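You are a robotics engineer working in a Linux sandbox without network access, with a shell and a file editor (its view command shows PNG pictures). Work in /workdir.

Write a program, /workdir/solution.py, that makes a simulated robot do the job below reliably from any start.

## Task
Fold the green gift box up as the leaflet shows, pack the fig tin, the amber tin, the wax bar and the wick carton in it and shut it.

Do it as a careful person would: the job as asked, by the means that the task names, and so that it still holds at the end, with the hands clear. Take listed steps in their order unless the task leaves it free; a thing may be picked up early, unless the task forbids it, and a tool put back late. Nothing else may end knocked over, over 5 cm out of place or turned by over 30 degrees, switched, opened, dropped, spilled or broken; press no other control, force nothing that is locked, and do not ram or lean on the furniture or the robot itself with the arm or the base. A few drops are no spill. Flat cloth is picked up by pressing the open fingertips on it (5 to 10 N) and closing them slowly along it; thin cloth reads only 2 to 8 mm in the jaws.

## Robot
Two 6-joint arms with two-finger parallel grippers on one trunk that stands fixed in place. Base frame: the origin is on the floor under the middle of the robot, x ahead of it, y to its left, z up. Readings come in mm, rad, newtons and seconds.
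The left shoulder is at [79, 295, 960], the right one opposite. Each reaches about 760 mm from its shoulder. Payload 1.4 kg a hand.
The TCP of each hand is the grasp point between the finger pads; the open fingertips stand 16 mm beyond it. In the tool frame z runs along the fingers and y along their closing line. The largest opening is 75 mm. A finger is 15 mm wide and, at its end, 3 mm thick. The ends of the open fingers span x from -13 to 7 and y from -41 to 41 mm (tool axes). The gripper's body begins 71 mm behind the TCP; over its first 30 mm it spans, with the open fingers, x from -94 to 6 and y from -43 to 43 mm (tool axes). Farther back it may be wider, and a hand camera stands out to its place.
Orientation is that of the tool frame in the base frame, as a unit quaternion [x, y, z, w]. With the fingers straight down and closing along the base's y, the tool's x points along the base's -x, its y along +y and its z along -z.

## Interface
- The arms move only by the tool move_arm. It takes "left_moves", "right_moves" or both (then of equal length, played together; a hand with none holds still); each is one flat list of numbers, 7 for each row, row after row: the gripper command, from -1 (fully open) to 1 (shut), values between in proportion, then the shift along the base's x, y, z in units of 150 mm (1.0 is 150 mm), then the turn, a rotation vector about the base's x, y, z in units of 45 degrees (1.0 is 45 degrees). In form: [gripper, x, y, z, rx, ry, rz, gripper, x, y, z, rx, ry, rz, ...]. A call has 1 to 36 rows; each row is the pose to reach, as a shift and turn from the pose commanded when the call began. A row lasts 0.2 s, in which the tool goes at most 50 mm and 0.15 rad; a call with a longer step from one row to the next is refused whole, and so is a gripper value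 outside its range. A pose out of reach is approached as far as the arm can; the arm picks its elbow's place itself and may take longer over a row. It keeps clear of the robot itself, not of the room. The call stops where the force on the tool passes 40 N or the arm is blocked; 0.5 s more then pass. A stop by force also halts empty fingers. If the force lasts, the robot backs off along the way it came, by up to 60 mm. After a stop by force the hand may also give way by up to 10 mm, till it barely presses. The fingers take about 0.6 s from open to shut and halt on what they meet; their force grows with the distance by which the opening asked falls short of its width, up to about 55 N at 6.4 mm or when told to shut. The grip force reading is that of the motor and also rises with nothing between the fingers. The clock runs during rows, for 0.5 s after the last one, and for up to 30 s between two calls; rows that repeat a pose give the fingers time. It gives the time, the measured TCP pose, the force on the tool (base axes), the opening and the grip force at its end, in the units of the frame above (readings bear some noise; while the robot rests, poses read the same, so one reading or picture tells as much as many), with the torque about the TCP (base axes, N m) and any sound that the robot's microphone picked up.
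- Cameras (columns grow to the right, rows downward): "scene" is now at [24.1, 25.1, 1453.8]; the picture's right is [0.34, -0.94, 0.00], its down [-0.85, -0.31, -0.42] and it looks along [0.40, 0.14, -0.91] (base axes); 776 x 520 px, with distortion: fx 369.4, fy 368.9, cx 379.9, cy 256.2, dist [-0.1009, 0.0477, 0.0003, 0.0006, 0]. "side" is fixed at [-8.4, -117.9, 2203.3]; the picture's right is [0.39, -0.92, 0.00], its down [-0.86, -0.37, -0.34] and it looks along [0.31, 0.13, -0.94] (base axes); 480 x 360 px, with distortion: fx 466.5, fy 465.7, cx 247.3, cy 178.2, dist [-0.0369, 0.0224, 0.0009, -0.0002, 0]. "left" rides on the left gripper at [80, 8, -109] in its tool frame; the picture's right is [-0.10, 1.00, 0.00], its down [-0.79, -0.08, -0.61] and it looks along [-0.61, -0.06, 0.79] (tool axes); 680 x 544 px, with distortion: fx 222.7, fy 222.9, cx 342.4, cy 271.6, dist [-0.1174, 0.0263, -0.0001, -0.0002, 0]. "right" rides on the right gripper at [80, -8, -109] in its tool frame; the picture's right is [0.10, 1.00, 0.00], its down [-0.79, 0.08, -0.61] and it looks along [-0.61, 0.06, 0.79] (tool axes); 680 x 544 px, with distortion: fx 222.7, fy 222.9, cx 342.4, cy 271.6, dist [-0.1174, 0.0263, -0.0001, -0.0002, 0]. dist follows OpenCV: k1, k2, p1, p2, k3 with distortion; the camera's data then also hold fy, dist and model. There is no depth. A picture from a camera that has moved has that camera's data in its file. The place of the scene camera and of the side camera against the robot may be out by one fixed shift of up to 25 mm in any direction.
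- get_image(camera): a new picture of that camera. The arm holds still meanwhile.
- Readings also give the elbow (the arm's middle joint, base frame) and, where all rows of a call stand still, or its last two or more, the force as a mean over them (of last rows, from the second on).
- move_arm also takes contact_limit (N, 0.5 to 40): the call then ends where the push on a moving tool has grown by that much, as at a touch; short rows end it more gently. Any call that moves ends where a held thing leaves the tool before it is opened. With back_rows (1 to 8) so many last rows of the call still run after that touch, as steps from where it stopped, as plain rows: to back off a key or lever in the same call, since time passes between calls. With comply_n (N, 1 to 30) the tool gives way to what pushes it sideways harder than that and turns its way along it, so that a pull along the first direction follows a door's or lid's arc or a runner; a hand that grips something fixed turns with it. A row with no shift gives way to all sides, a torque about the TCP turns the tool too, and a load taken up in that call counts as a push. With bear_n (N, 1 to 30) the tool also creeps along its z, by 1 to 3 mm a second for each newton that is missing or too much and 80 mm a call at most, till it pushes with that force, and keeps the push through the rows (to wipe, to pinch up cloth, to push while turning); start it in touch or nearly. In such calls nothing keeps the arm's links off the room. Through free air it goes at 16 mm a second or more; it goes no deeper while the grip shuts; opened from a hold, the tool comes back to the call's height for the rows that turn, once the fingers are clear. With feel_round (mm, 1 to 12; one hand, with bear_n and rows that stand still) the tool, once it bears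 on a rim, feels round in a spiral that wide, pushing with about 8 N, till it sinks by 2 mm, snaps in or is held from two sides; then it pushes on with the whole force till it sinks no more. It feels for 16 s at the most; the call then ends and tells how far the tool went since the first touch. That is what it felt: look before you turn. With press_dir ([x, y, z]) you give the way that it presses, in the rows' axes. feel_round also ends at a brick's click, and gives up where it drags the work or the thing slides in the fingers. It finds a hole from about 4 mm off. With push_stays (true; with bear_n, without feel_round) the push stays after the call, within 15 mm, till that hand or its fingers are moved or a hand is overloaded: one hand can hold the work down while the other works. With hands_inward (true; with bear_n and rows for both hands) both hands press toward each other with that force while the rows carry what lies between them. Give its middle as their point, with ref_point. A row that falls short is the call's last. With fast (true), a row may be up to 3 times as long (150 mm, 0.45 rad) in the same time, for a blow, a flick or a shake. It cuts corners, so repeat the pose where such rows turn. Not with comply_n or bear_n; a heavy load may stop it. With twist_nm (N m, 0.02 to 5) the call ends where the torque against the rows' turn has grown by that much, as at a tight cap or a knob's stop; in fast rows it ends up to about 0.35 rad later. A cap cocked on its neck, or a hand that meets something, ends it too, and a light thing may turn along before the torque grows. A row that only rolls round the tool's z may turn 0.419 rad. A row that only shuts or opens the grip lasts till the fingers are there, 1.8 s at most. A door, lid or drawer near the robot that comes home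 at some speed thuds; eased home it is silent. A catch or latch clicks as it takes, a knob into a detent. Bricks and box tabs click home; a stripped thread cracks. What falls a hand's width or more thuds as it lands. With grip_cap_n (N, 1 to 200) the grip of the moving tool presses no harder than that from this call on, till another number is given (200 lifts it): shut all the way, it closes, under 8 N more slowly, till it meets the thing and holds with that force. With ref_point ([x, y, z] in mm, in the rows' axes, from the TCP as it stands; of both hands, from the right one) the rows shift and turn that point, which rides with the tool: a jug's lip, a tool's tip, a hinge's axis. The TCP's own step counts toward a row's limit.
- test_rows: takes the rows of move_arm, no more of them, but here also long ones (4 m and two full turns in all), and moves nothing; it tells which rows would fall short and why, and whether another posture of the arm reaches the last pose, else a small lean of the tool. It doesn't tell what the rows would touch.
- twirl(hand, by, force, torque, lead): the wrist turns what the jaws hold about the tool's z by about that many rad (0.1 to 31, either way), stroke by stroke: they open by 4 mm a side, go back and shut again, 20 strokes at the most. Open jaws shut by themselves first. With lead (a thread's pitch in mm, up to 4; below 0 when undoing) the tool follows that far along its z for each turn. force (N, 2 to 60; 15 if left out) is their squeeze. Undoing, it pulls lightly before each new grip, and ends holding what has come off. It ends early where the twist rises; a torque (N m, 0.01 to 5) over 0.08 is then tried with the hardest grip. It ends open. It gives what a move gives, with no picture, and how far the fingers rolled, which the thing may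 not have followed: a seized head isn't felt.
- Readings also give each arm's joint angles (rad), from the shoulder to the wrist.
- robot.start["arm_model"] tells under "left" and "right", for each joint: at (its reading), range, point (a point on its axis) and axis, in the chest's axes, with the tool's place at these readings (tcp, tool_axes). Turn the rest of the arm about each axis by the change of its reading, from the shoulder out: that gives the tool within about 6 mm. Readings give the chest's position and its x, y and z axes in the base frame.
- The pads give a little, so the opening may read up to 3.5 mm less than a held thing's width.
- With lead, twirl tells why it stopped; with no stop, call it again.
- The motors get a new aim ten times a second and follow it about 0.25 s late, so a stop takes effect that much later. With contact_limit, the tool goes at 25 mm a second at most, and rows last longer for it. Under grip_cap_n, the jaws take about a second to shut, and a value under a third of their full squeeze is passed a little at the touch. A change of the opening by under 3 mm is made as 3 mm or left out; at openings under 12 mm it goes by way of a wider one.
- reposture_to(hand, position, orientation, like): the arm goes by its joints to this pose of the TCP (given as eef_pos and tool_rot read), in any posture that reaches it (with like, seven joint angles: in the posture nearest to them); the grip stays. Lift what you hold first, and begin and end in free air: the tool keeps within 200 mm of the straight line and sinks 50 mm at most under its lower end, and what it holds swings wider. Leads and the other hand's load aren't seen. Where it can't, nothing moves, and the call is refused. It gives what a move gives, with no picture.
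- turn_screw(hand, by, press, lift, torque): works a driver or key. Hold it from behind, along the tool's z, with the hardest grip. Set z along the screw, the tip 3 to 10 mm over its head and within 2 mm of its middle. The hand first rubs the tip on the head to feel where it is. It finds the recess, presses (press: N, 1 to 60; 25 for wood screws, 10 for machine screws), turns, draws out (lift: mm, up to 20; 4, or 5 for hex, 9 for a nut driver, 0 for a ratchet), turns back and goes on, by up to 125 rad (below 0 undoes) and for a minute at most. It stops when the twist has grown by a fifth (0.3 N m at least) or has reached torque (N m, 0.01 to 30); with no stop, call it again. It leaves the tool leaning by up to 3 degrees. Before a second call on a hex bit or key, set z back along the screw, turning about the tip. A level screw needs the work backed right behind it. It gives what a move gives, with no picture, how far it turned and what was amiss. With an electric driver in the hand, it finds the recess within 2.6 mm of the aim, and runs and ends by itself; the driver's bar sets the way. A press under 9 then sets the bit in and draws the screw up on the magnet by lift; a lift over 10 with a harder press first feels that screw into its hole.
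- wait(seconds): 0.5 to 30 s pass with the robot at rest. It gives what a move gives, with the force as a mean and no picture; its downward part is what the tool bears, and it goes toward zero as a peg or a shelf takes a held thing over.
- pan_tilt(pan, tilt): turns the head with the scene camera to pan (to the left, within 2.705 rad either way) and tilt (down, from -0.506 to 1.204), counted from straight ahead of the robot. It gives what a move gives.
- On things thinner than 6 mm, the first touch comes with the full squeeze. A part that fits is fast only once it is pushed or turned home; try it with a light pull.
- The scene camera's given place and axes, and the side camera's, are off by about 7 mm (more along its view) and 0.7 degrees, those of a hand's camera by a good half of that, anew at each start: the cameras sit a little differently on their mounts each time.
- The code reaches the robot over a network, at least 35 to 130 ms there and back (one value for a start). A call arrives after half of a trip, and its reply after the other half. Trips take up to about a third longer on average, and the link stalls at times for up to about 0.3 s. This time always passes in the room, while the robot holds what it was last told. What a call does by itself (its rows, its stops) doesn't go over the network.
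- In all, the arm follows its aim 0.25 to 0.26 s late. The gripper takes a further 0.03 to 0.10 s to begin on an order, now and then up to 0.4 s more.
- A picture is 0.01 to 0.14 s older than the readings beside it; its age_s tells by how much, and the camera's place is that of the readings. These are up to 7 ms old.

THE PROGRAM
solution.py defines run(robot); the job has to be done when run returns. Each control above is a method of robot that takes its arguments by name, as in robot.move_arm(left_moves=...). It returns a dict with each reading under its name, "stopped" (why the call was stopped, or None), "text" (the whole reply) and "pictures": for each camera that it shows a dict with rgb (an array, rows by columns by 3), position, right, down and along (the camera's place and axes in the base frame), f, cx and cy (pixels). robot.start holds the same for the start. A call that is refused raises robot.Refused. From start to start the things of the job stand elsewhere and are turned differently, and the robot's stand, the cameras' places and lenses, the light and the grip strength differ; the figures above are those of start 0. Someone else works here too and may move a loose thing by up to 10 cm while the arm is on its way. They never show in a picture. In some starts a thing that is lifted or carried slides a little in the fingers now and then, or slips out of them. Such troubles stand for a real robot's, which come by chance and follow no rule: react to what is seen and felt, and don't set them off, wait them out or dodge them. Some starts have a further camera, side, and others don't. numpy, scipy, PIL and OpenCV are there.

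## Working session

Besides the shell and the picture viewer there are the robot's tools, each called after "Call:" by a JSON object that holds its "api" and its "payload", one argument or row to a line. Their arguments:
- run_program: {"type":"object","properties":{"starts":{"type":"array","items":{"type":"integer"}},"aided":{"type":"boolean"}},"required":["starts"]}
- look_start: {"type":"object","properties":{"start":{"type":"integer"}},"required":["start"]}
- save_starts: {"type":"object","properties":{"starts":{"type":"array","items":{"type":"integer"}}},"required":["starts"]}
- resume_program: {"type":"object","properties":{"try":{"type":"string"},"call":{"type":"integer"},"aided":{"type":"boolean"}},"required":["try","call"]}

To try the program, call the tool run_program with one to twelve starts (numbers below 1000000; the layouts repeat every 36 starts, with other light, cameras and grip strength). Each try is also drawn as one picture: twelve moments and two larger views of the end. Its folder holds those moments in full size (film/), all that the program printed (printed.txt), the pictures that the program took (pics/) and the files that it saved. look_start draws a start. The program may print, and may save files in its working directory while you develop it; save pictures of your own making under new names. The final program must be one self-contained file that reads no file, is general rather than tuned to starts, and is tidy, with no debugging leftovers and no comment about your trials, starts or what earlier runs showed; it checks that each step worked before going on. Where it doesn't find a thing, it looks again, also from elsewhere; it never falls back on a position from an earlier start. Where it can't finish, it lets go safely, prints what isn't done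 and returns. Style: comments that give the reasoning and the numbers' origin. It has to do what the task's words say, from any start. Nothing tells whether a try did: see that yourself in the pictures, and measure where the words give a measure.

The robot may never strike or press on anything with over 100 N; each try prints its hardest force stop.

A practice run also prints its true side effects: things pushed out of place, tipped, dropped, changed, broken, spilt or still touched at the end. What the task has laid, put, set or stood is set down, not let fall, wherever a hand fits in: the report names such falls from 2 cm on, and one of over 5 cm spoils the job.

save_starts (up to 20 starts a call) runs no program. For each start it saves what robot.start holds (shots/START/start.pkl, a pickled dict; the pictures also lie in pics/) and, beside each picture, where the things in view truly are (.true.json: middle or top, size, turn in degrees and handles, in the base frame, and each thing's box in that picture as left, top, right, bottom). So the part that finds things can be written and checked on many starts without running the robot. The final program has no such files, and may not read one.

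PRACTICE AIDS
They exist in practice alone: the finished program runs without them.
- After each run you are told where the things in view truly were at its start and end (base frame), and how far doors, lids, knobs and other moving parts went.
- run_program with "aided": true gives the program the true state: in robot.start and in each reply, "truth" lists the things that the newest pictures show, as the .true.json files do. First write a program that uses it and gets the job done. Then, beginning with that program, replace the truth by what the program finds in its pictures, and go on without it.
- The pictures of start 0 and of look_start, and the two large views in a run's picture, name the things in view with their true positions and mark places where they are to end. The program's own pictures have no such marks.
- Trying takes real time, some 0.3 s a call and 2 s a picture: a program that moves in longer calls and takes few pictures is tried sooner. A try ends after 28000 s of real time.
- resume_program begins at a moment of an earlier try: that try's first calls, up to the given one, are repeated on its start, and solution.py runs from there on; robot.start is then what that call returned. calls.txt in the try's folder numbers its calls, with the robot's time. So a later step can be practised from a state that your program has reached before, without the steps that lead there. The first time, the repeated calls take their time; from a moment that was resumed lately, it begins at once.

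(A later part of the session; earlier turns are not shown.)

```bash
cd /workdir && sed -n 240,335p new/f_steps.py; cat tmp/t60.py; cat tmp/t55.py; cat tmp/t20.py
```

```text
    arm.go(over(rig, pose, GRIP_HEIGHT, pose[2], nod), step=2.5, carrying=True)
    arm.grip(rig.opening(hand) + opening)
    rig.load = None
    arm.go(over(rig, pose, GRIP_HEIGHT + 1, pose[2], nod), rest=3, grip_cap_n=200)
    arm.go(over(rig, pose, 70, pose[2], nod), step=15)
    rig.goods[name] = pose


def clearance(name, pose, zone):
    """How far a thing at a pose stays off the points of a zone."""
    return cdist(np.vstack([top_rim(name, pose)[:, :2], pose[:2]]), zone).min()


def drag(rig, name):
    """Slides a bar that the hand cannot get square to, holding it askew, to where it can."""
    hand, start, others = SEATS[name][2], rig.goods[name], obstacles(rig, name)

    def worth(shift):
        gap = min(clearance(name, start + f * shift, others[:, :2]) for f in (0.25, 0.5, 0.75, 1))
        return min(grips(rig, name, hand, start + shift, [PACK_NOD])[0][0], gap / 10,
                   (inside_table(rig, start + shift) - 35) / 10) - np.linalg.norm(shift) / 500

    def safety(way):
        return min(grip_margin(rig, name, hand, pose + way[0] * heading(start[2]), *way[1:], np.vstack([others, top_rim(name, pose)]), 75)
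                   for pose in (start, start + shift / 2, start + shift))

    shift = max((d * heading(a) for d in (50, 90) for a in range(0, 360, 30)), key=worth)
    # Askew by up to 42 degrees, the wide open fingers pass on either side of a bar, if off its middle.
    along, *way = max(product((0, -10, 10, -20, 20), start[2] + np.add.outer((0, 180), (-42, -30, -15, 15, 30, 42)).flatten(), NODS), key=safety)
    if safety((along, *way)) < 0:
        raise Unfinished(f"the {name} is out of reach")
    pose, arm = hover(rig, name, hand, *way, 75) + along * heading(start[2]), Hand(rig, hand)
    arm.go(over(rig, pose, 32, *way), over(rig, pose, GRIP_HEIGHT + 2, *way), step=5)
    arm.grip(0)
    arm.go(over(rig, pose, GRIP_HEIGHT + 2, *way), rest=5, grip_cap_n=12)
    arm.go(over(rig, pose + shift, GRIP_HEIGHT + 2, *way), step=8)
    arm.grip(75)
    arm.go(over(rig, pose + shift, GRIP_HEIGHT + 2, *way), rest=3, grip_cap_n=200)
    arm.go(over(rig, pose + shift, 70, *way), step=15)
    rig.goods[name] = pose + shift


def plan_aside(rig, name, ways, now, later):
    """The grip (yaw, nod) and the new pose for a thing that has to leave a zone, and if it can also a later
    one. Spots are worth their distance from the zones, up to 30 mm, and their safety for the hand, both
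    now and when the thing is fetched to be packed. Each hand keeps to its own side."""
    hand, start, others = SEATS[name][2], rig.goods[name], obstacles(rig, name)
    spots, packing = PLAN[::5, ::5, :2].reshape(-1, 2), obstacles(rig, name, rig.tray)
    spots = spots[(inside_table(rig, spots) > 40) & (SIDE[hand] * spots[:, 1] > -40)
                  & (np.linalg.norm(spots - SHOULDER[:2] * (1, -SIDE[hand]), axis=1) < 650)]
    gaps = [cKDTree(zone).query(spots)[0] - across(name) / 2 for zone in (now, later, others[:, :2])]
    worth = np.minimum(gaps[0], 30) / 15 + np.minimum(gaps[1], 30) / 20 - np.linalg.norm(spots - start[:2], axis=1) / 1000
    best = -np.inf, None
    for k in np.argsort(-worth):
        if worth[k] + 1.5 < best[0]:
            break
        for yaw in range(-135, 136, 30) if gaps[0][k] > 5 and gaps[2][k] > 28 else ():
            pose = np.array([*spots[k], yaw])
            again = grip_margin(rig, name, hand, pose, yaw, PACK_NOD, packing)
            if again > 0.3 or again == TOUCHING:
                spare = min(clearance(name, pose, now), 30) / 15 + min(clearance(name, pose, later), 30) / 20 \
                    - np.linalg.norm(pose[:2] - start[:2]) / 1000
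                for value, *grip in {way[2]: way for way in ways[::-1] if way[0] > 0}.values():
                    if spare + 1.5 * min(1, value, again) > best[0]:
                        value = min(value, grip_margin(rig, name, hand, pose, yaw, grip[1], others))
                        if value > 0:
                            best = max(best, (spare + 1.5 * min(1, value, again), (*grip, pose)), key=lambda option: option[0])
    if best[1] is None:
        raise Unfinished(f"there is no place to put the {name} out of the way")
    return best[1]


def give_way(rig, name, nods, *moves):
    """Slides the box away from a thing that lies too close to it to be taken with these leans, to where
    the given moves can be made. Where that does not help, the box stays."""
    here, stand, loose = rig.placed(), rig.stand, [other for other in GOODS if not in_box(rig, other)]
    rehearsals = [Rehearsal(here, rig.folds, move) for move in (clamp, *moves)]

    def worth(pose):
        rig.place(pose)
        gap = min(clearance(other, rig.goods[other], swept(rig.folds, here, pose)) for other in loose)
        value = min(grips(rig, name, SEATS[name][2], rig.goods[name], nods)[0][0], gap / 5,
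                    *(2 * rehearsal.margin(rig, pose) for rehearsal in rehearsals))
        rig.place(here)
        return value - np.linalg.norm(pose - here) / 500

    if grips(rig, name, SEATS[name][2], rig.goods[name], nods)[0][0] < 0.3:
        pose = max((here + d * heading(a) for d in (50, 100) for a in range(0, 360, 45)), key=worth)
        try:
            rig.stand = pose if worth(pose) > 0.2 else here
            settle_box(rig)
        finally:
            rig.stand = stand


def put_aside(rig, name, now, later):
from t20 import *
for run in sys.argv[1:]:
    r=load(run,'survey'); pose=r.placed(); print(run,pose.round(),r.first,{s:first_ways(r,s) for s in HANDS})
    for side in HANDS:
        out=[]
        for how in product(HANDS,(0,180),(-15,0,15,30)):
            R=Rehearsal(pose,{},pry,side,*how); m=R.margin(r,pose)
            h,p,Rr,*_=R.moments[4][0]; d=(p-SHOULDER*(1,-SIDE[h],1))[:2]; d/=np.linalg.norm(d)
            if m>-1: out.append('%s%d/%d:%.1f r%.2f'%(how[0][0],how[1],how[2],m,abs(d@r.box()[0][:2,1])))
        print('  ',side,*out,sep='  ')
from t20 import *
import solution as S, time
def dry(r):
    r.parked=set(HANDS); r.clamped=False; r.q={h:inverse(h,*r.aim[h][:2]) for h in HANDS}
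    def mv(ways,**k):
        for h,way in ways.items():
            r.parked-={h}
            rows=r.sample({h:way},25,.12)[h]
            w=rows[-1]; m=min(margin(r,h,*x) for x in rows); r.aim[h]=w
            if m<.3: print('  ',h,w[0]+w[1]@TIP,w[2],'%.1f'%m)
    r.move=mv; r.pose=lambda h,x=None: r.aim[h][:2]; r.over_table=lambda *a: None; r.look=lambda *a,**k: None; r.picture=lambda *a: None
    if not hasattr(r,'tray') or r.tray is None:
        bent={**dict.fromkeys(FOLDS,90),'back wall':32,'lid':0,**dict.fromkeys(LID_FOLDS,60)}; r.tray=Rehearsal(r.stands['goods'],bent,seat_moves).card[0]
S.sight=lambda *a: True; S.holds=lambda *a: True; S.overhang=lambda *a: 4
if __name__=='__main__':
 for run,n,name,pack in (('122_start109','313','amber tin',0),('123_start73','277','amber tin',0),('123_start73','381','amber tin',1),('123_start73','69','amber tin',0),('123_start105','355','wick carton',1),('122_start73','464','wax bar',1)):
    r=load(run,n); dry(r); r.opening=lambda h: across(name); print(run,r.placed(),r.goods[name]); t=time.time()
    if name=='wax bar': r.goods[name]=np.array([617,444,21.])
    zones=list(r.zones.values())[list(r.zones).index('left wing crease' if r.locked else 'left side'):]
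    put_aside(r,name,zones[0],np.vstack(zones)) if not pack else pack_one(r,name)
    print('%.0fs'%(time.time()-t),r.placed(),r.goods[name],in_box(r,name))
import sys,pickle,glob,re; sys.path.insert(0,'/workdir')
import os; os.chdir('/workdir/tmp')
from solution import *
def load(run,name):
    r=Rig.__new__(Rig); r.adrift=set(); r.barred={h:[] for h in HANDS}; d=pickle.load(open(f'/workdir/runs/{run}/state_{name}.pkl','rb')); r.__dict__.update(d); return r
def at_try(run,what): return load(run,re.search('TRY '+what+r' call (\d+)',open(f'/workdir/runs/{run}/log.txt').read())[1])
```

```bash
cd /workdir && cat new/c_rig.py
```

```text
# ---------------------------------------------------------------- the robot

# Measured on the arms: how far each joint trails its command (rad), and its stiffness (N m/rad).
FRICTION = np.array([0.005, 0.012, 0.008, 0.007, 0.006, 0.007])
STIFFNESS = np.array([80, 80, 80, 20, 20, 10.0])

# One Kalman filter holds all that the readings do not tell: each arm's fixed joint errors, a
# smaller part of them that only holds near the posture of the last look, the scene camera's error
# (mm, rad) and the box's pose (mm, rad).
FIXED = {"left": slice(0, 6), "right": slice(6, 12)}
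LOCAL = {"left": slice(12, 18), "right": slice(18, 24)}
SCENE, BOX = slice(24, 30), slice(30, 36)
FIXED_SD = np.radians([1, 1, 1, 2.5, 2.5, 2.5])
LOCAL_SD = np.radians([0.15, 0.15, 0.2, 0.3, 0.3, 0.3])
SCENE_SD = np.repeat([15, np.radians(1)], 3)
VIEW_SD = np.repeat([0.4, np.radians(0.15)], 3)


def slid(shift, turn):
    """The filter's added doubt once the box may have slid by about so many mm and degrees."""
    return np.diag(np.r_[np.zeros(BOX.start), shift, shift, 0, 0, 0, np.radians(turn)] ** 2)


def between(a, b, f):
    """The pose that lies the fraction f of the way from a to b, with whatever numbers follow it."""
    return (a[0] + f * (b[0] - a[0]), turned(f * turn_of(b[1] @ a[1].T)) @ a[1],
            *(u + f * (v - u) for u, v in zip(a[2:], b[2:])))


class Blocked(Exception):
    """A move that ended early, or a look that does not show what it should: the step has to begin anew."""


class Rig:
    """Moves the hands to true poses, given in the box's frame, and keeps track of the box."""

    def __init__(self, robot):
        self.robot = robot
        self.x = np.zeros(36)
        self.P = np.diag(np.r_[FIXED_SD, FIXED_SD, LOCAL_SD, LOCAL_SD, SCENE_SD, np.zeros(6)] ** 2)
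        # The folds' angles, and by how much those that are free may change between two looks.
        self.folds, self.play = dict.fromkeys(FOLDS, 0.0), {}
        # Hands that are out of the way, hands whose command is in doubt, and postures that the robot would not take.
        self.parked, self.adrift, self.barred = set(), set(), {hand: [] for hand in HANDS}
        self.clamped, self.locked, self.goods, self.heard = False, False, {}, ""
        self.table = self.leaflet = self.stand = self.load = self.pried = self.first = self.stands = self.zones = self.tray = None
        self.read(robot.start)
        self.looked_at = dict(self.q)
        # For each hand: the pose last commanded, the true waypoint meant by it, the joints' lead, its camera's mount.
        self.sent, self.aim, self.slack, self.mount = {}, {}, {}, {}
        for hand in HANDS:
            self.settle(hand, 75)

    def call(self, control, **arguments):
        try:
            self.read(getattr(self.robot, control)(**arguments))
        except self.robot.Refused as why:
            raise Blocked(str(why))

    def read(self, reply):
        self.reply = reply
        self.heard += str(reply.get("heard", ""))
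        self.q = {hand: np.delete(np.array(reply[hand + "_joint angles"]), 2) for hand in HANDS}

    def reading(self, hand):
        return np.array(self.reply[hand + "_eef_pos"]), Rotation.from_quat(self.reply[hand + "_tool_rot"]).as_matrix()

    def opening(self, hand):
        return self.reply[hand + "_grip_width"]

    def settle(self, hand, width):
        """Takes the hand's measured pose as the commanded one, as the robot does after a stop."""
        self.sent[hand] = self.reading(hand)
        self.aim[hand] = (*self.pose(hand), width, np.zeros(6))
        self.slack[hand] = np.zeros(6)

    # ---- what is known

    def nearness(self, hand, q):
        return np.exp(-np.sum((q - self.looked_at[hand]) ** 2) / 1.5)

    def error(self, hand, q, x):
        return x[FIXED[hand]] + self.nearness(hand, q) * x[LOCAL[hand]]

    def pose(self, hand, x=None):
        """The true pose of a TCP in the base frame."""
        return forward(hand, self.q[hand] + self.error(hand, self.q[hand], self.x if x is None else x))

    def box(self, x=None):
        b = (self.x if x is None else x)[BOX]
        return turned([b[3], b[4], 0]) @ turned(b[5] * Z), b[:3] + TABLE * Z

    def where(self, hand, point=TIP):
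        """A point of the tool in the box's frame."""
        (p, R), (B, origin) = self.pose(hand), self.box()
        return (p + R @ point - origin) @ B

    def placed(self):
        """The box's x, y and yaw."""
        return np.array([*self.x[BOX][:2], np.degrees(self.x[BOX][5])])

    def place(self, pose):
        self.x[BOX][[0, 1, 5]] = *pose[:2], np.radians(pose[2])

    def at_stand(self, shift, turn):
        off = self.placed() - self.stand
        return np.hypot(*off[:2]) < shift and abs(off[2]) < turn

    def rims(self):
        """Points some 12 mm apart on all rims of the card, in the base frame."""
        B, origin = self.box()
        return rim_points(frames(self.folds), RIM_POINT[::3], RIM_PANEL[::3]) @ B.T + origin

    def ceiling(self):
        """A height over the table at which fingertips pass over all of the card."""
        return max(75, self.rims()[:, 2].max() - TABLE + 25)

    def unsure(self, shift, turn):
        self.P = self.P + slid(shift, turn)

    def camera(self, name, view, x=None):
        """The true axes and place of a camera in the base frame."""
        x = self.x if x is None else x
        if name == "scene":
            return turned(x[SCENE][3:]) @ view.given[0], view.given[1] + x[SCENE][:3]
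        (p, R), (Rm, tm) = self.pose(name, x), self.mount[name]
        return R @ Rm, p + R @ tm

    def picture(self, name):
        view = View(self.robot.get_image(camera=name)["pictures"][name])
        view.given = view.R, view.t
        if name in HANDS:
            # The hand and its load hide a part of the picture.
            view.R, view.t = self.mount[name]
            for solid in (RACKS, *((FINGER + self.opening(name) / 2 * Y) * (1, side, 1) for side in (-1, 1))):
                view.cover(solid)
            if self.load and self.load[1] == name:
                view.cover(in_hand(self.load[0], self.load[3], 1.15))
        return view

    def over_table(self, name, view=None):
        """A view with its true pose, counted so that the table top is at its nominal height."""
        view = view or self.picture(name)
        view.R, t = self.camera(name, view)
        view.t = t - self.x[BOX][2] * Z
        return view

    def look(self, name, loose=None, guesses=({},), view=None):
        """Measures the box in a picture, with the folds that have play or are given as loose (by their
        standard deviation). Each guess is a set of angles to start from, the likeliest first. Returns the fit."""
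        view, loose = view or self.picture(name), {**self.play, **(loose or {})}
        errors = {hand: self.error(hand, self.q[hand], self.x) for hand in HANDS}
        if name in HANDS:
            keep, part = self.nearness(name, self.q[name]), LOCAL[name]
            self.x[part] *= keep
            self.P[part] *= keep
            self.P[:, part] *= keep
            self.P[part, part] += np.diag((1 - keep ** 2) * LOCAL_SD ** 2)
            self.looked_at[name] = self.q[name]

        def relative(x):
            (R, t), (B, origin) = self.camera(name, view, x), self.box(x)
            return B.T @ R, (t - origin) @ B

        def change(x):
            R, t = relative(x)
            return np.r_[t - t0, turn_of(R @ R0.T)]

        view.R, view.t = R0, t0 = relative(self.x)
        H = np.stack([change(self.x + 1e-4 * e) / 1e-4 for e in np.eye(len(self.x))], 1)

        def search(P, loose, seeds):
            doubt = H @ P @ H.T + np.diag(VIEW_SD ** 2)
            return P, doubt, best_fit(fit_blank(view, doubt, {**self.folds, **guess}, loose, seed) for guess in guesses for seed in seeds)

        found = search(self.P, loose, [0])
        if found[2] is None:
            return None
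        # A right fit finds 70 to 100 % of the rims that are in the open, a wrong one mostly under 60 %.
        # Where few are found, the box may have slid, and is searched farther round.
        if found[2].fits.mean() < 0.75:
            wider = search(self.P + slid(10, 4), {fold: max(sd, 6) for fold, sd in loose.items()}, range(2 + 16 // len(guesses)))
            if wider[2] and wider[2].fits.mean() > max(found[2].fits.mean(), 0.55) + 0.08:
                found = wider
        if found[2].fits.mean() < 0.58:
            raise Blocked("the box is not as expected")
        self.P, doubt, fit = found
        correction, left_over, folds, _ = fit
        gain = self.P @ H.T @ np.linalg.inv(doubt)
        x0 = self.x
        for _ in range(3):
            self.x = self.x + gain @ (correction - change(self.x) + H @ (self.x - x0)) - (self.x - x0)
        self.P = self.P - gain @ (doubt - left_over) @ gain.T
        self.P = (self.P + self.P.T) / 2
        self.folds = folds
        # The hands have not moved, so their aims shift with what is now known of the arms.
        for hand, (p, R, *rest) in self.aim.items():
            q = inverse(hand, p, R) + self.error(hand, self.q[hand], self.x) - errors[hand]
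            self.aim[hand] = (*forward(hand, q), *rest)
        return fit

    # ---- moving

    def at(self, place, attitude, width=None, point=TIP, push=(0, 0, 0)):
        """A waypoint: a point of the tool at a place in the box's frame, pushing there with a force."""
        B, origin = self.box()
        R, force = B @ attitude @ DOWN, B @ push
        return origin + B @ place - R @ point, R, width, np.r_[force, np.cross(R @ point, force) / 1000]

    def within_reach(self, hand, waypoint):
        """A waypoint in free air, shifted toward the shoulder or away from it if the arm needs that."""
        p, R, *rest = waypoint
        inward = (SHOULDER * (1, -SIDE[hand], 1) - p) * (1, 1, 0)
        for shift in (0, 15, -15, 30, -30, 50, -50, 80, -80, 120, 160):
            place = p + shift * inward / np.linalg.norm(inward)
            q = self.joints(hand, place, R)
            if leeway(q) > 0.03 and room(hand, q) > 0:
                return place, R, *rest
        return waypoint

    def sample(self, ways, step, turn):
        """Cuts the hands' ways into rows that keep in time with each other."""
        rows, last = {hand: [] for hand in ways}, {hand: self.aim[hand] for hand in ways}
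        for k in range(max(map(len, ways.values()))):
            legs, n = {}, 1
            for hand, way in ways.items():
                a, (p, R, width, wrench) = last[hand], way[min(k, len(way) - 1)]
                last[hand] = b = p, R, a[2] if width is None else width, wrench
                r, qa, qb = turn_of(R @ a[1].T), inverse(hand, *a[:2]), inverse(hand, p, R)
                # A wide roll goes the way round that the wrist can take, which may be the longer one.
                roll = 0 if qa is None or qb is None else abs(qb[5] - qa[5])
                legs[hand] = a, b, (qa, qb) if roll > 1.5 else None
                n = max(n, np.linalg.norm(p - a[0]) / step,
                        max(np.linalg.norm(r), roll * (roll > 1.5)) / turn + np.linalg.norm((wrench - a[3])[:3]) / 8)
            for hand, (a, b, q) in legs.items():
                for f in np.linspace(0, 1, int(np.ceil(n - 1e-6)) + 1)[1:]:
                    p, R, *rest = between(a, b, f)
                    rows[hand].append((p, forward(hand, q[0] + f * (q[1] - q[0]))[1] if q else R, *rest))
        return rows

    def joints(self, hand, p, R, width=None, wrench=np.zeros(6)):
        """The joint angles to ask for so that the soft arm gets to a waypoint and pushes as that says;
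        None where it is too short."""
        q = inverse(hand, p, R)
        if q is None:
            return None
        if wrench.any():
            _, _, points, axes = chain(hand, q)
            q = q + (np.cross(axes, (p - points) / 1000) @ wrench[:3] + axes @ wrench[3:]) / STIFFNESS
        return q - self.error(hand, q, self.x)

    def commands(self, hand, rows):
        """The poses and grips to command for rows; each joint is led by what it trails its command by."""
        joints, out = [self.joints(hand, *row) for row in (self.aim[hand], *rows)], []
        if any(q is None for q in joints):
            raise Blocked(f"the {hand} arm is too short")
        for before, q, row in zip(joints, joints[1:], rows):
            self.slack[hand] = np.clip(self.slack[hand] + 3 * (q - before), -FRICTION, FRICTION)
            out.append((*forward(hand, q + self.slack[hand]), 1 - row[2] / 37.5))
        return out

    def move(self, ways, step=35, turn=0.12, rest=1, carrying=False, **options):
        """Leads each hand through its waypoints, by at most step mm and turn rad a row."""
        self.parked -= set(ways)
        aims = {hand: r + r[-1:] * rest for hand, r in self.sample(ways, step, turn).items()}
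        commands = {hand: self.commands(hand, r) for hand, r in aims.items()}
        done, count = 0, len(next(iter(aims.values())))
        while done < count:
            rows, last = [], {hand: (*self.sent[hand], commands[hand][done][2]) for hand in aims}
            for k in range(done, count):
                now = {hand: c[k] for hand, c in commands.items()}
                # The robot takes 50 mm and 0.15 rad a row at the most, and 36 rows a call.
                n = 1 + int(max(max(np.linalg.norm(now[hand][0] - last[hand][0]) / 49,
                                    np.linalg.norm(turn_of(now[hand][1] @ last[hand][1].T)) / 0.147) for hand in aims))
                if len(rows) + n > 36:
                    break
                rows += [(k, {hand: between(last[hand], now[hand], (i + 1) / n) for hand in aims}) for i in range(n)]
                last = now
            self.call("move_arm", **options, **{hand + "_moves": [
                float(v) for p, R, grip in (row[hand] for _, row in rows)
                for v in (np.clip(grip, -1, 1), *(p - self.sent[hand][0]) / 150, *turn_of(R @ self.sent[hand][1].T) / (np.pi / 4))]
                for hand in aims})
            options.pop("grip_cap_n", None)
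            stop = self.reply["stopped"]
            short = re.search(r"(left|right) hand out of reach.*?\(row (\d+): ([^;]*); short by ([\d.]+) mm and ([\d.]+)", self.reply["text"])
            if short and not stop:
                self.fall_short(short[1], rows[:int(short[2])], aims, float(short[4]), float(short[5]), "other arm" not in short[3])
                raise Blocked(f"the {short[1]} hand falls short: {short[3]}")
            row = re.search(r"in row (\d+)", stop or "")
            k = rows[min(int(row[1]), len(rows)) - 1 if row else -1][0]
            for hand in aims:
                self.aim[hand], self.sent[hand] = aims[hand][k], last[hand][:2]
            # A stop resets the hands' commands, to within some 5 mm of their readings.
            self.adrift |= set(HANDS) - self.parked if stop else set()
            if not stop:
                done = k + 1
            elif carrying or "left the tool" not in stop:
                for hand in HANDS:
                    self.settle(hand, self.aim[hand][2])
                raise Blocked(stop)
            else:
                # Card that gives way between the fingers is also reported as a thing that has left them.
                # Any stop takes the push off both hands, so the other one gets its command anew.
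                for hand in HANDS:
                    aims.setdefault(hand, [self.aim[hand]] * count)
                    commands.setdefault(hand, [(*self.sent[hand], 1 - self.aim[hand][2] / 37.5)] * count)
                    self.sent[hand] = self.reading(hand)
                done = max(k, done + 1) if done < count - 1 else done

    def fall_short(self, hand, rows, aims, mm, rad, for_good):
        """Notes a call that ended with a hand so far short of the last of these rows. Its command is then
        known only roughly, till it next parks."""
        k, asked = rows[-1]
        before = rows[-2][1][hand] if len(rows) > 1 else self.sent[hand]
        step = max(np.linalg.norm(asked[hand][0] - before[0]), 1), max(np.linalg.norm(turn_of(asked[hand][1] @ before[1].T)), 0.01)
        for name in aims:
            self.aim[name], self.sent[name] = aims[name][k], asked[name][:2]
        self.sent[hand] = (between(self.sent[hand], before, min(1, mm / step[0]))[0], between(self.sent[hand], before, min(1, rad / step[1]))[1])
        self.adrift.add(hand)
        if for_good:
            self.barred[hand].append(self.joints(hand, *self.aim[hand]))

    def drive(self, hand, way, most, **options):
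        """Leads a hand through waypoints against a load. Their push is only a first guess: after each
        one it is scaled by what makes up for the soft arm's lag, to so many N at the most."""
        scale = 1
        for p, R, width, wrench in way:
            force = np.linalg.norm(wrench[:3])
            scale = min(scale, most / force)
            self.move({hand: [(p, R, width, scale * wrench)]}, **options)
            (at, axes), along = self.pose(hand), wrench[:3] / force
            lag = (p + R @ TIP - at - axes @ TIP) @ along
            _, _, points, axes = chain(hand, self.q[hand])
            give = ((np.cross(axes, at - points) @ along) ** 2 / STIFFNESS).sum() / 1000
            scale = max(0, scale + 0.8 * lag / give / force)

    def jump(self, hand, waypoint):
        """Goes through free air by the joints; this also makes the commanded pose exactly known."""
        p, R = forward(hand, self.joints(hand, *waypoint[:2]))
        self.call("reposture_to", hand=hand, position=p.tolist(), orientation=Rotation.from_matrix(R).as_quat().tolist())
        self.settle(hand, self.aim[hand][2])
        self.sent[hand], self.aim[hand] = (p, R), (*waypoint[:2], *self.aim[hand][2:])
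        self.parked.discard(hand)
        self.adrift.discard(hand)

    def park(self, hand):
        """Takes a hand up and aside, leaning away from the box so that the scene camera sees all of it."""
        if hand not in self.parked:
            rest = np.array([360, SIDE[hand] * 230, TABLE + self.ceiling() + 55]), rx(-20 * SIDE[hand]) @ DOWN
            self.move({hand: [*Hand(self, hand).rise(), (*rest, None, np.zeros(6))]})
            if hand in self.adrift:
                self.jump(hand, rest)
            self.parked.add(hand)

    def stand_back(self):
        """Takes both arms out of the scene camera's view of the table."""
        for hand in HANDS:
            if self.pose(hand)[0][2] < 940:
                self.park(hand)
            self.jump(hand, (np.array([260, SIDE[hand] * 370, 1000]), DOWN))
            self.parked.add(hand)
```

```bash
cd /workdir && sed -n 1,215p new/d_moves.py; cat new/e_plan.py
```

```text
class Hand:
    """One hand of the rig, with a frame of its own on the box: x ahead of the robot, y outward to the
    hand's side, z up. So one description of a way serves both hands and all flaps."""

    def __init__(self, rig, name, turn=0, origin=(0, 0), outward=0):
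        self.rig, self.name, self.flip = rig, name, np.diag([1.0, outward or SIDE[name], 1])
        self.M = rz(turn) @ self.flip
        self.origin = self.M @ (*origin, 0)

    def at(self, place, attitude, width=None, point=TIP, push=(0, 0, 0)):
        M = self.M
        return self.rig.at(self.origin + M @ place, M @ attitude @ self.flip, width, self.flip @ point, M @ push)

    def go(self, *way, **options):
        self.rig.move({self.name: way}, **options)

    def drive(self, most, *way, **options):
        self.rig.drive(self.name, way, most, **options)

    def place(self):
        """Where the fingertips have got to."""
        return (self.rig.where(self.name) - self.origin) @ self.M

    def look(self, *how):
        return self.rig.look(self.name, *how)

    def grip(self, width):
        """The next move starts with this order to the fingers."""
        p, R, _, wrench = self.rig.aim[self.name]
        self.rig.aim[self.name] = p, R, width, wrench

    def rise(self):
        """Waypoints that take the push off and lead straight up, clear of the card."""
        if self.name in self.rig.parked:
            return []
        (p, R, *_), true = self.rig.aim[self.name], self.rig.pose(self.name)[0]
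        # In free air the hand rests within 10 mm of its aim; farther off, something holds it back.
        p = p if np.linalg.norm(p - true) < 10 else true
        climb = max(0, self.rig.box()[1][2] + self.rig.ceiling() - (p + R @ TIP)[2])
        return [(p, R, None, np.zeros(6)), self.rig.within_reach(self.name, (p + climb * Z, R, None, np.zeros(6)))]

    def park(self):
        self.rig.park(self.name)


def down(force):
    return 0, 0, -force


def ray(degrees):
    """In a crease's frame: the direction of its flap when that is folded by an angle."""
    return rx(degrees) @ Y


def corner(nod, y=0):
    """The part of a fingertip that meets the table when the hand leans forward by nod."""
    return 1.5 + 4.5 * np.clip(nod / 10, -1, 1), y, 16


def near(name, angle, low, high):
    """Guesses for a look: a fold at angles 10 degrees apart, beginning with the one that is expected."""
    return [{name: a} for a in sorted(range(low, high + 1, 10), key=lambda a: abs(a - angle))]


# ---------------------------------------------------------------- sides and ears

# A crease springs back to about 55 % of the widest angle that it has had, so each flap is bent well
# past its place. That takes 2 to 5 N at the flap's edge, which would slide a blank that is not held.

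EARS = [f"{side} {end} ear" for side in HANDS for end in ("front", "back")]
SPLAY = -33                      # while a side is swept up, the table bends its ears back by so much


def hold(hand, x, y, tilt=20, nod=0):
    """Pins the card to the table with the shut fingers; the hand leans outward to leave room for the other."""
    R, tip = rx(-tilt) @ ry(-nod), corner(nod)
    hand.go(*hand.rise(), hand.at((x, y, 75), R, 0, tip), hand.at((x, y, 14), R, 0, tip))
    hand.go(hand.at((x, y, 0), R, 0, tip), hand.at((x, y, 0), R, 0, tip, down(14)), step=8)


def at_side(rig, side, name, turn):
    """A hand in the frame of a side's crease; it faces the lid, or with a turn of 180 the front."""
    return Hand(rig, name, turn, (0, HALF_V), -SIDE[side] if turn else SIDE[side])


def pry(rig, side, name, turn=0, nod=0):
    """Lifts the edge of a flat side, which is too thin for a finger to get under it. One fingertip pins
    the floor; the other closes on the cut edge and takes it along by friction as the hand rolls up."""
    hand = at_side(rig, side, name, turn)

    def at(y, z, roll, width, finger, push=0):
        return hand.at((0, y, z), rx(roll) @ ry(-nod), width, corner(nod, finger), down(push))

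    rig.park(OTHER[name])
    hand.go(*hand.rise(), at(WALL + 6, 75, -2, 75, 37.5))
    hand.go(at(WALL + 6, 10, -2, 75, 37.5), step=15)
    hand.look()
    # The outer finger comes down 4 mm beyond the edge and closes to 2 mm within it. Under 24 N the soft
    # wrist gives till both fingertips bear, whatever its error of roll.
    y = WALL - 34.3
    hand.go(at(y + 1, 0, -2, 75, 0), at(y + 1, 0, -2, 75, 0, 7),
            *(at(y, 0, -2, w, 0, f) for w, f in ((70, 7), (65, 7), (65, 7), (65, 24))), step=8, rest=0)
    # Where the arm is very soft, the outer finger sticks on the table and the hand goes to meet it instead.
    gap = hand.place()[1] - y - 2
    if gap > 2.5:
        hand.go(at(y, 0, -2, 64 - min(gap, 6), 0, 24), rest=2)
    # 12 N on the edge carry it, and neither buckle the card nor push it from under the inner finger.
    hand.grip(0)
    y -= 32.5
    hand.go(*(at(y, 0, roll, 0, -31.5, 24) for roll in (3, 26)), rest=3, grip_cap_n=12)
    hand.grip(75)
    hand.go(at(y, 0, 26, 75, -31.5), at(y, 50, 10, 75, -31.5), grip_cap_n=200)
    rig.unsure(2, 1)
    rig.folds[side + " side"], rig.pried = 10, side
    hand.park()


def sweep(rig, side, name, turn=0, nod=0, pin=0):
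    """The hand of that name stands a side up, while the other pins the card at u = pin."""
    hand, holder, fold = at_side(rig, side, name, turn), Hand(rig, OTHER[name], -rig.placed()[2]), side + " side"
    # 38 degrees is as flat as the fingers can lie with the gripper's body clear of the table.
    R, tip = rx(-38) @ ry(-nod), corner(nod)
    face, end = (tip[0], *FACE[1:]), (tip[0], *END[1:])

    def arc(angle, radius, point, normal=0, radial=0):
        return hand.at(radius * ray(angle), R, 0, point, rx(angle) @ (0, -radial, normal))

    hold(holder, *((pin, -15 * SIDE[side], 0) @ holder.M)[:2], nod=nod)
    hand.go(*hand.rise(), hand.at((0, WALL + 15, 75), R, 0, tip), hand.at((0, WALL + 15, 25), R, 0, tip))
    hand.go(hand.at((0, WALL + 11, 7), R, 0, tip), step=15)
    hand.look({fold: 6})
    start = rig.folds[fold]
    if start < 5:
        rig.pried = None
        raise Blocked(f"the {fold} lies too flat for a finger to get under it")
    # The edge first rides up the finger's slope; from 60 degrees on, the finger's end pushes 10 mm within it.
    if start < 45:
        y = WALL - 2 - 24 * ruler(start)[1]
        hand.go(hand.at((0, WALL + 7, 1), R, 0, tip), hand.at((0, y, 1), R, 0, tip), hand.at((0, y, 1), R, 0, tip, (0, -3, 0)), step=5)
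        hand.drive(10, *(arc(a, WALL, face, 4, 2.5) for a in np.arange(start + 3, 56, 8)), step=8)
    else:
        hand.go(arc(25, WALL - 10, end), arc(45, WALL - 10, end), step=10)
    hand.drive(12, *(arc(a, WALL - 10, end, 4) for a in (65, 80, 95, 110, 125, 140, 152, 160, 160, 160)), step=10, rest=2)
    _, y, z = hand.place()
    hand.go(*(arc(a, WALL - 10, tip) for a in np.linspace(150, 45, 6)), step=15)
    rig.folds.update({fold: 0.56 * np.degrees(np.arctan2(abs(z), y)), side + " front ear": SPLAY, side + " back ear": SPLAY})
    rig.play.update({side + " front ear": 4, side + " back ear": 4})


def side_moves(rig, side, prying=None, sweeping=None):
    # From above, the scene camera cannot tell a flat side from one that is up by 20 degrees.
    if rig.pried != side and rig.folds[side + " side"] < 25:
        pry(rig, side, *prying or [side])
    sweep(rig, side, *sweeping or [side])


def ear_moves(rig, ear):
    """Swings an ear inward to 165 degrees, 42 mm from its crease. The other hand pins the blank at the far end."""
    side, end = ear.split()[0], -1 if "front" in ear else 1
    hand, holder = Hand(rig, side), Hand(rig, OTHER[side])

    def arc(angle, off, force=0):
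        # The hand rights itself on the way, so as not to meet the top of the side.
        tilt = np.interp(angle, (0, 90, 150), (25, 15, 5))
        R = lean(-70, tilt, -120) if end < 0 else lean(-90, tilt)
        c, s = ruler(angle)
        normal = np.array([end * s, c, 0])
        return np.array([end * (62.7 + 42 * c), 87 - 42 * s, 22]) + off * normal, R, 0, TIP, -force * normal

    hold(holder, *((92, 10, 15, 10) if end < 0 else (-80, 5, 17)))
    # The finger comes down beyond the farthest that an ear can stand out.
    (u, v, z), R = arc(SPLAY, 20)[:2]
    hand.go(*hand.rise(), hand.at((u, v, 80), R, 0), hand.at((u, v, z), R), step=20)
    hand.go(*(hand.at(*arc(a, 4, 2.5)) for a in np.linspace(SPLAY + 10, 165, 16)), step=10, rest=5)
    hand.go(*(hand.at(*arc(a, 8)) for a in range(165, 49, -20)), step=15)
    rig.folds[ear] = 90


# ---------------------------------------------------------------- front and back wall

FRONT = ["front wall", "wall top", "inner wall"]
LOCKED = [*FRONT, "left side", "right side", "left front ear", "right front ear"]   # what the tabs hold square


def hold_side(holder, depth, angle, width=None, pitch=0, push=0):
    """A waypoint with the fingers so deep round the right side, with the box pitched up about the lid's far end."""
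    p = (WALL - depth) * ray(angle) + (22 - 240, HALF_V, 0)
    return holder.at(ry(pitch) @ p + (240, 0, 0), ry(pitch) @ rx(angle - 90) @ rz(180) @ ry(-43), width, push=down(push))


def fold_over(rig, hand, holder):
    """Stands the front wall up and folds the inner wall over the ears, till the fingers are astride both."""
    R, length = rx(-38), 100.3

    def arc(angle, radius, point, normal=0, radial=0):
        return hand.at(radius * ray(angle), R, 0, point, rx(angle) @ (0, -radial, normal))

    def over_top(phi, d, tilt, force=0, width=None):
        """The inner finger d along the inner wall, which is phi past upright; the outer one keeps just
        outside the front wall. The narrow wall top takes 80 % of the bend till it lies on the ears."""
        p = CARD / 2 * Z + WALL * ray(91) + 5.9 * ray(90 + min(0.8 * phi, 110)) + d * ray(90 + phi) + 2 * ray(phi)
        span = (np.interp(phi, (0, 60, 100, 125), (25, 14, 6, 1)) - p[1]) / ruler(tilt)[0]
        return hand.at(p, rx(-tilt), width or span, (1.5, -span / 2, 16), -force * ray(min(phi, 90)))

    def brace(angle, radius, tilt, width, force=4):
        """The outer finger on the front wall."""
        return hand.at(radius * ray(angle), rx(-tilt), width, (1.5, width / 2, 16), force * ray(angle + 90))

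    hand.go(*hand.rise(), hand.at((0, length + 15, 75), R, 0), hand.at((0, length + 15, 25), R))
    hand.go(hand.at((0, length + 11, 7), R), step=15)
    hand.look()
    # To get a finger under the flat card, the holder lifts the box's front off the table.
    if rig.folds["front wall"] < 15:
        holder.go(hold_side(holder, 23, 94, pitch=6), step=10)
        hand.go(hand.at((0, length - 20, 4), R), step=8)
# ---------------------------------------------------------------- planning

APART = 105                      # the robot keeps the arms' middle lines about so far from each other


def inside_table(rig, points):
    """How far points lie inside the table's edges."""
    return np.minimum(points[..., :2] - rig.table, rig.table + TABLE_SIZE - points[..., :2]).min(-1)


def off_leaflet(rig, points):
    """How far points stay off the leaflet and the space behind it."""
    x, y, z = ((points - (*rig.leaflet[:2], TABLE)) @ rz(rig.leaflet[2])).T
    c, s = SHEET[1, 2], SHEET[1, 0]
    return np.max([z * s - x * c, -y, y - SHEET_SIZE[0], z - SHEET_SIZE[1] * c], 0).min()


def margin(rig, hand, p, R, width=None, wrench=np.zeros(6)):
    """How safe a waypoint is: 1 with ample reach and room, 0 at a limit. Walls stand some 100 mm
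    beyond the table's ends and right behind it, and a low cabinet 80 mm to its right."""
    q = rig.joints(hand, p, R, width, wrench)
    if q is None or any(np.abs(q - barred).max() < 0.15 for barred in rig.barred[hand]):
        return -60
    points = np.vstack([p + HULL @ R.T, p])
    x, y, z = (points - (*rig.table, TABLE)).T
    # Where a hand pushes, the arm stands short of its command, and both have to be within the joints' ranges.
    reach = min(leeway(q) / 0.15, leeway(rig.joints(hand, p, R)) / 0.1 if wrench.any() else np.inf)
    return min(reach, room(hand, q) / 10, z[:-1].min() / 10, off_leaflet(rig, points) / 25,
               (TABLE_SIZE[0] - x.max()) / 20, (y + np.where(z < 100, 80, 100)).min() / 20, (TABLE_SIZE[1] + 100 - y.max()) / 20)


class Rehearsal(Rig):
    """Goes through moves without the robot, and notes what they ask of the hands and where the card is."""

    def __init__(self, pose, folds, moves, *how):
        self.x, self.P, self.stand = np.zeros(36), np.zeros((36, 36)), np.array(pose, float)
        self.folds, self.play, self.parked = {**dict.fromkeys(FOLDS, 0), **folds}, {}, set(HANDS)
        self.aim, self.clamped, self.pried, self.heard = {}, False, None, ""
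        self.place(pose)
        self.moments, self.card, middle = [], [self.rims()], self.stand * (1, 1, 0)
        # Where hands press on the card, and where weight lies on it.
        self.pressed, self.laden = [middle], [middle, self.card[0].mean(0)]
        moves(self, *how)

    def pose(self, hand, x=None):
        return self.aim[hand][:2]

    def look(self, *_):
        self.card.append(self.rims())

    def within_reach(self, hand, waypoint):
        return waypoint

    def park(self, hand):
        self.parked.add(hand)

    def move(self, ways, **_):
        self.parked -= set(ways)
        for hand, way in ways.items():
            for waypoint in way:
                self.aim[hand] = p, R, _, wrench = waypoint
                self.pressed += [p + R @ TIP] * int(wrench[2] < -5.5)
                self.moments.append([(name, *self.aim[name]) for name in (hand, OTHER[hand]) if name not in self.parked])

    def drive(self, hand, way, most, **_):
        self.move({hand: way})

    def opening(self, hand):
        return 0

    def unsure(self, *_):
        pass

    def shift(self, pose):
        """The turn and shift that take the rehearsal to another pose of the box."""
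        B = rz(pose[2] - self.stand[2])
        return B, (*pose[:2], 0) - B @ (*self.stand[:2], 0)

    def margin(self, rig, pose, least=-np.inf):
        """The least margin of all moments, up to 1; the count ends once it is below least."""
        B, t = self.shift(pose)
        # The card has to stay off the leaflet, and lie on the table wherever it is pressed down. Weights
        # keep 20 mm more from the edge, as the box may be left so far off its stand and must not tip.
        worst = min(1, off_leaflet(rig, np.vstack(self.card) @ B.T + t) / 20, inside_table(rig, self.pressed @ B.T + t).min() / 8,
                    (inside_table(rig, self.laden @ B.T + t).min() - 20) / 12)
        for moment in self.moments:
            ways = [(hand, B @ p + t, B @ R, width, np.r_[B @ wrench[:3], B @ wrench[3:]]) for hand, p, R, width, wrench in moment]
            worst = min(worst, margin(rig, *ways[0]))
            if len(ways) == 2 and worst > -9:
                worst = min(worst, (cdist(*(bones(way[0], rig.joints(*way)) for way in ways)).min() - APART) / 20)
            if worst < least:
                break
        return worst

    def footprint(self, pose):
        """Points of the table that the card covers or that the hands pass lower over than a tin is high."""
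        points = np.vstack([*self.card, *(np.vstack([p + HULL @ R.T, p + R @ TIP]) for (_, p, R, *_), *_ in self.moments)])
        B, t = self.shift(pose)
        return (points[points[:, 2] < TABLE + 34] @ B.T + t)[:, :2]


def choose_stand(rig, rehearsals, wish, toll=0.0):
    """The pose of the box at which rehearsed moves have the best margin, less a price for its distance
    from a wish and a toll for leaving that at all."""
    poses = np.array(list(product(range(300, 471, 10), range(-140, 141, 20), wish[2] + np.arange(-24, 25, 6))))
    prices = np.linalg.norm((poses - wish) / (300, 300, 40), axis=1) + toll * (poses != wish).any(1)
    best = -np.inf, wish
    for price, pose in zip(np.sort(prices), poses[prices.argsort()]):
        worst = 1
        for rehearsal in rehearsals:
            if worst - price > best[0]:
                worst = min(worst, rehearsal.margin(rig, pose, best[0] + price))
        best = max(best, (worst - price, pose), key=lambda option: option[0])
    return best[1]


def swept(folds, start, end):
    """Points of the table that the card covers on its way from one pose to another."""
    points = rim_points(frames(folds), RIM_POINT[::5], RIM_PANEL[::5])
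    points = np.vstack([points[points[:, 2] < 34], (0, 0, 0), (175, 0, 0) if not folds.get("back wall") else (0, 0, 0)])
    return np.vstack([(points @ rz(yaw).T)[:, :2] + (x, y) for x, y, yaw in np.linspace(start, end, 16)])
```

```bash
cd /workdir && sed -n 335,385p new/f_steps.py; cat tmp/ed.py; cat tmp/lay.txt | head -40; cat R; ls runs | tail -30
```

```text
def put_aside(rig, name, now, later):
    if rig.locked:
        give_way(rig, name, (0, PACK_NOD, 38))
    hand = SEATS[name][2]
    ways = grips(rig, name, hand, rig.goods[name], NODS)
    if ways[0][0] <= 0:
        return drag(rig, name)
    yaw, nod, pose = plan_aside(rig, name, ways, now, later)
    yaw = fetch(rig, name, hand, yaw, nod)
    carry(rig, name, hand, [*rig.goods[name][:2], yaw], pose, nod, 25)
    set_down(rig, name, hand, pose, nod, 16)


def in_box(rig, name):
    B, origin = rig.box()
    return (np.abs((top_rim(name, rig.goods[name]) - origin) @ B)[:, :2] < (HALF_U + 4, HALF_V + 4)).all()


def overhang(rig, name, hand, view):
    """How far the middle of a held thing lies ahead of the fingertips: it is looked for as if it still lay on the table."""
    (p, R, *_), (Rm, tm) = over(rig, (0, 0), GRIP_HEIGHT, 0, PACK_NOD), rig.mount[hand]
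    view.R, view.t = R @ Rm, p + R @ tm - rig.x[BOX][2] * Z
    pose, goodness = locate_good(view, name, lambda place: np.hypot(*place) < 30)
    # A thing that has slid down in the fingers looks as if it lay farther back, so that is not believed.
    return np.clip(pose[0], 2, 9) if goodness > 0.7 else 4


def pack_one(rig, name):
    """Puts a thing in its seat, or first where the hand can take it as the seat needs."""
    settle_box(rig)
    give_way(rig, name, [PACK_NOD], seat_moves)
    hand, (B, origin) = SEATS[name][2], rig.box()
    value, yaw, nod = grips(rig, name, hand, rig.goods[name], [PACK_NOD])[0]
    if value < 0.1:
        return put_aside(rig, name, rig.tray[:, :2], rig.tray[:, :2])
    yaw = fetch(rig, name, hand, yaw, nod)
    carry(rig, name, hand, [*rig.goods[name][:2], yaw], seat(rig, name), nod, 70, [origin + B @ (u, v, 0) for u in (0, 60) for v in (-150, 150)])
    view = rig.picture(hand)
    rig.look(hand, view=view)
    pose = seat(rig, name)
    set_down(rig, name, hand, pose - overhang(rig, name, hand, view) * heading(pose[2]), nod, 6)


# ---------------------------------------------------------------- the job

def let_go(rig):
    """Puts back what is carried, opens the fingers and takes both hands away."""
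    if rig.load:
        (name, hand, pose, nod), rig.load = rig.load, None
        if holds(rig, name, hand):
            arm, above = Hand(rig, hand), rig.within_reach(hand, over(rig, pose, rig.ceiling(), pose[2], nod))
def sub(f,a,b,n=1):
    f='/workdir/new/'+f+'.py'; s=open(f).read(); assert s.count(a)>=1,(f,a); open(f,'w').write(s.replace(a,b) if n==0 else s.replace(a,b,n))
def block(f,a,b,new):
    f='/workdir/new/'+f+'.py'; s=open(f).read(); i=s.index(a); j=s.index(b,i+1) if b else len(s); open(f,'w').write(s[:i]+new+s[j:])
121_start36
121_start44
121_start45
121_start46
121_start47
122_start48
122_start49
123_start50
121_start51
122_start52
122_start53
122_start54
122_start55
122_start56
123_start58
123_start59
123_start60
123_start61
123_start62
123_start63
123_start64
123_start65
124_start67
121_start68
124_start70
124_start71
124_start74
124_start75
124_start76
124_start77
124_start78
124_start79
124_start141
124_start181
#!/bin/sh
# R run : short report of a batch
for d in runs/${1}_*; do echo "== $d $(grep -E '^END' $d/log.txt | cut -c1-110)"; grep -E "^(TRY.* [1-9] call|BLOCKED)" $d/log.txt | cut -c1-70 | awk '{printf "%s; ",$0} END{if(NR)print ""}' | cut -c1-${2:-420}; grep -oE "the [a-z ]+ leant on[^']*" $d/log.txt | sort | uniq -c | head -3; grep FINAL $d/log.txt | sed 's/[lr][fb]e=[0-9]* //g; s/[lr]s=[0-9]* //g' | cut -c1-170; done
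123_start61
123_start62
123_start63
123_start64
123_start65
123_start73
124_start141
124_start145
124_start181
124_start67
124_start70
124_start71
124_start74
124_start75
124_start76
124_start77
124_start78
124_start79
125_start102
125_start103
125_start106
125_start113
125_start142
125_start217
125_start80
125_start81
125_start82
125_start83
125_start84
125_start93
```

```bash
cd /workdir && grep -n "TRY" runs/125_start217/log.txt | head -40; python tmp/t60.py 125_start106 125_start217 2>&1 | cut -c1-600
```

```text
26:TRY fold the right side 0 call 22
38:TRY fold the right side 1 call 31
73:TRY put the fig tin aside 0 call 64
86:TRY put the amber tin aside 0 call 75
99:TRY fold the left side 0 call 86
151:TRY fold the left front ear 0 call 135
161:TRY fold the left back ear 0 call 143
179:TRY fold the right front ear 0 call 159
197:TRY fold the right back ear 0 call 175
216:TRY turn the box 0 call 191
226:TRY fold and lock the front wall 0 call 199
297:TRY put the amber tin aside 0 call 267
310:TRY fold the back wall 0 call 278
329:TRY fold the left wing 0 call 294
343:TRY fold the right wing 0 call 306
357:TRY fold the flap 0 call 318
371:TRY crease the left wing 0 call 330
391:TRY crease the right wing 0 call 348
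417:TRY pack the fig tin 0 call 371
448:TRY pack the fig tin 1 call 401
471:TRY pack the amber tin 0 call 422
125_start106 [465 -111 -76] right {'left': (-60.0, ('left', 0, 0), ('left', 0, 0, 0)), 'right': (0.7666666666666666, ('right', 0, 0), ('left', 0, 15, 70))}
    left
    right  l0/30:1.0 r0.37  r0/-15:1.0 r0.97  r0/0:1.0 r0.97  r0/15:1.0 r0.97  r0/30:0.1 r0.96  r180/-15:0.7 r0.97  r180/0:1.0 r0.97  r180/15:1.0 r0.97  r180/30:1.0 r0.97
125_start217 [505 137 -179] right {'left': (0.7, ('left', 180, 30), ('right', 180, 15, 0)), 'right': (0.7533333333333333, ('left', 180, 0), ('left', 180, 15, 70))}
    left  l180/15:0.9 r0.53  l180/30:1.0 r0.53
    right  l180/0:1.0 r0.16  l180/15:1.0 r0.16  l180/30:1.0 r0.16
```

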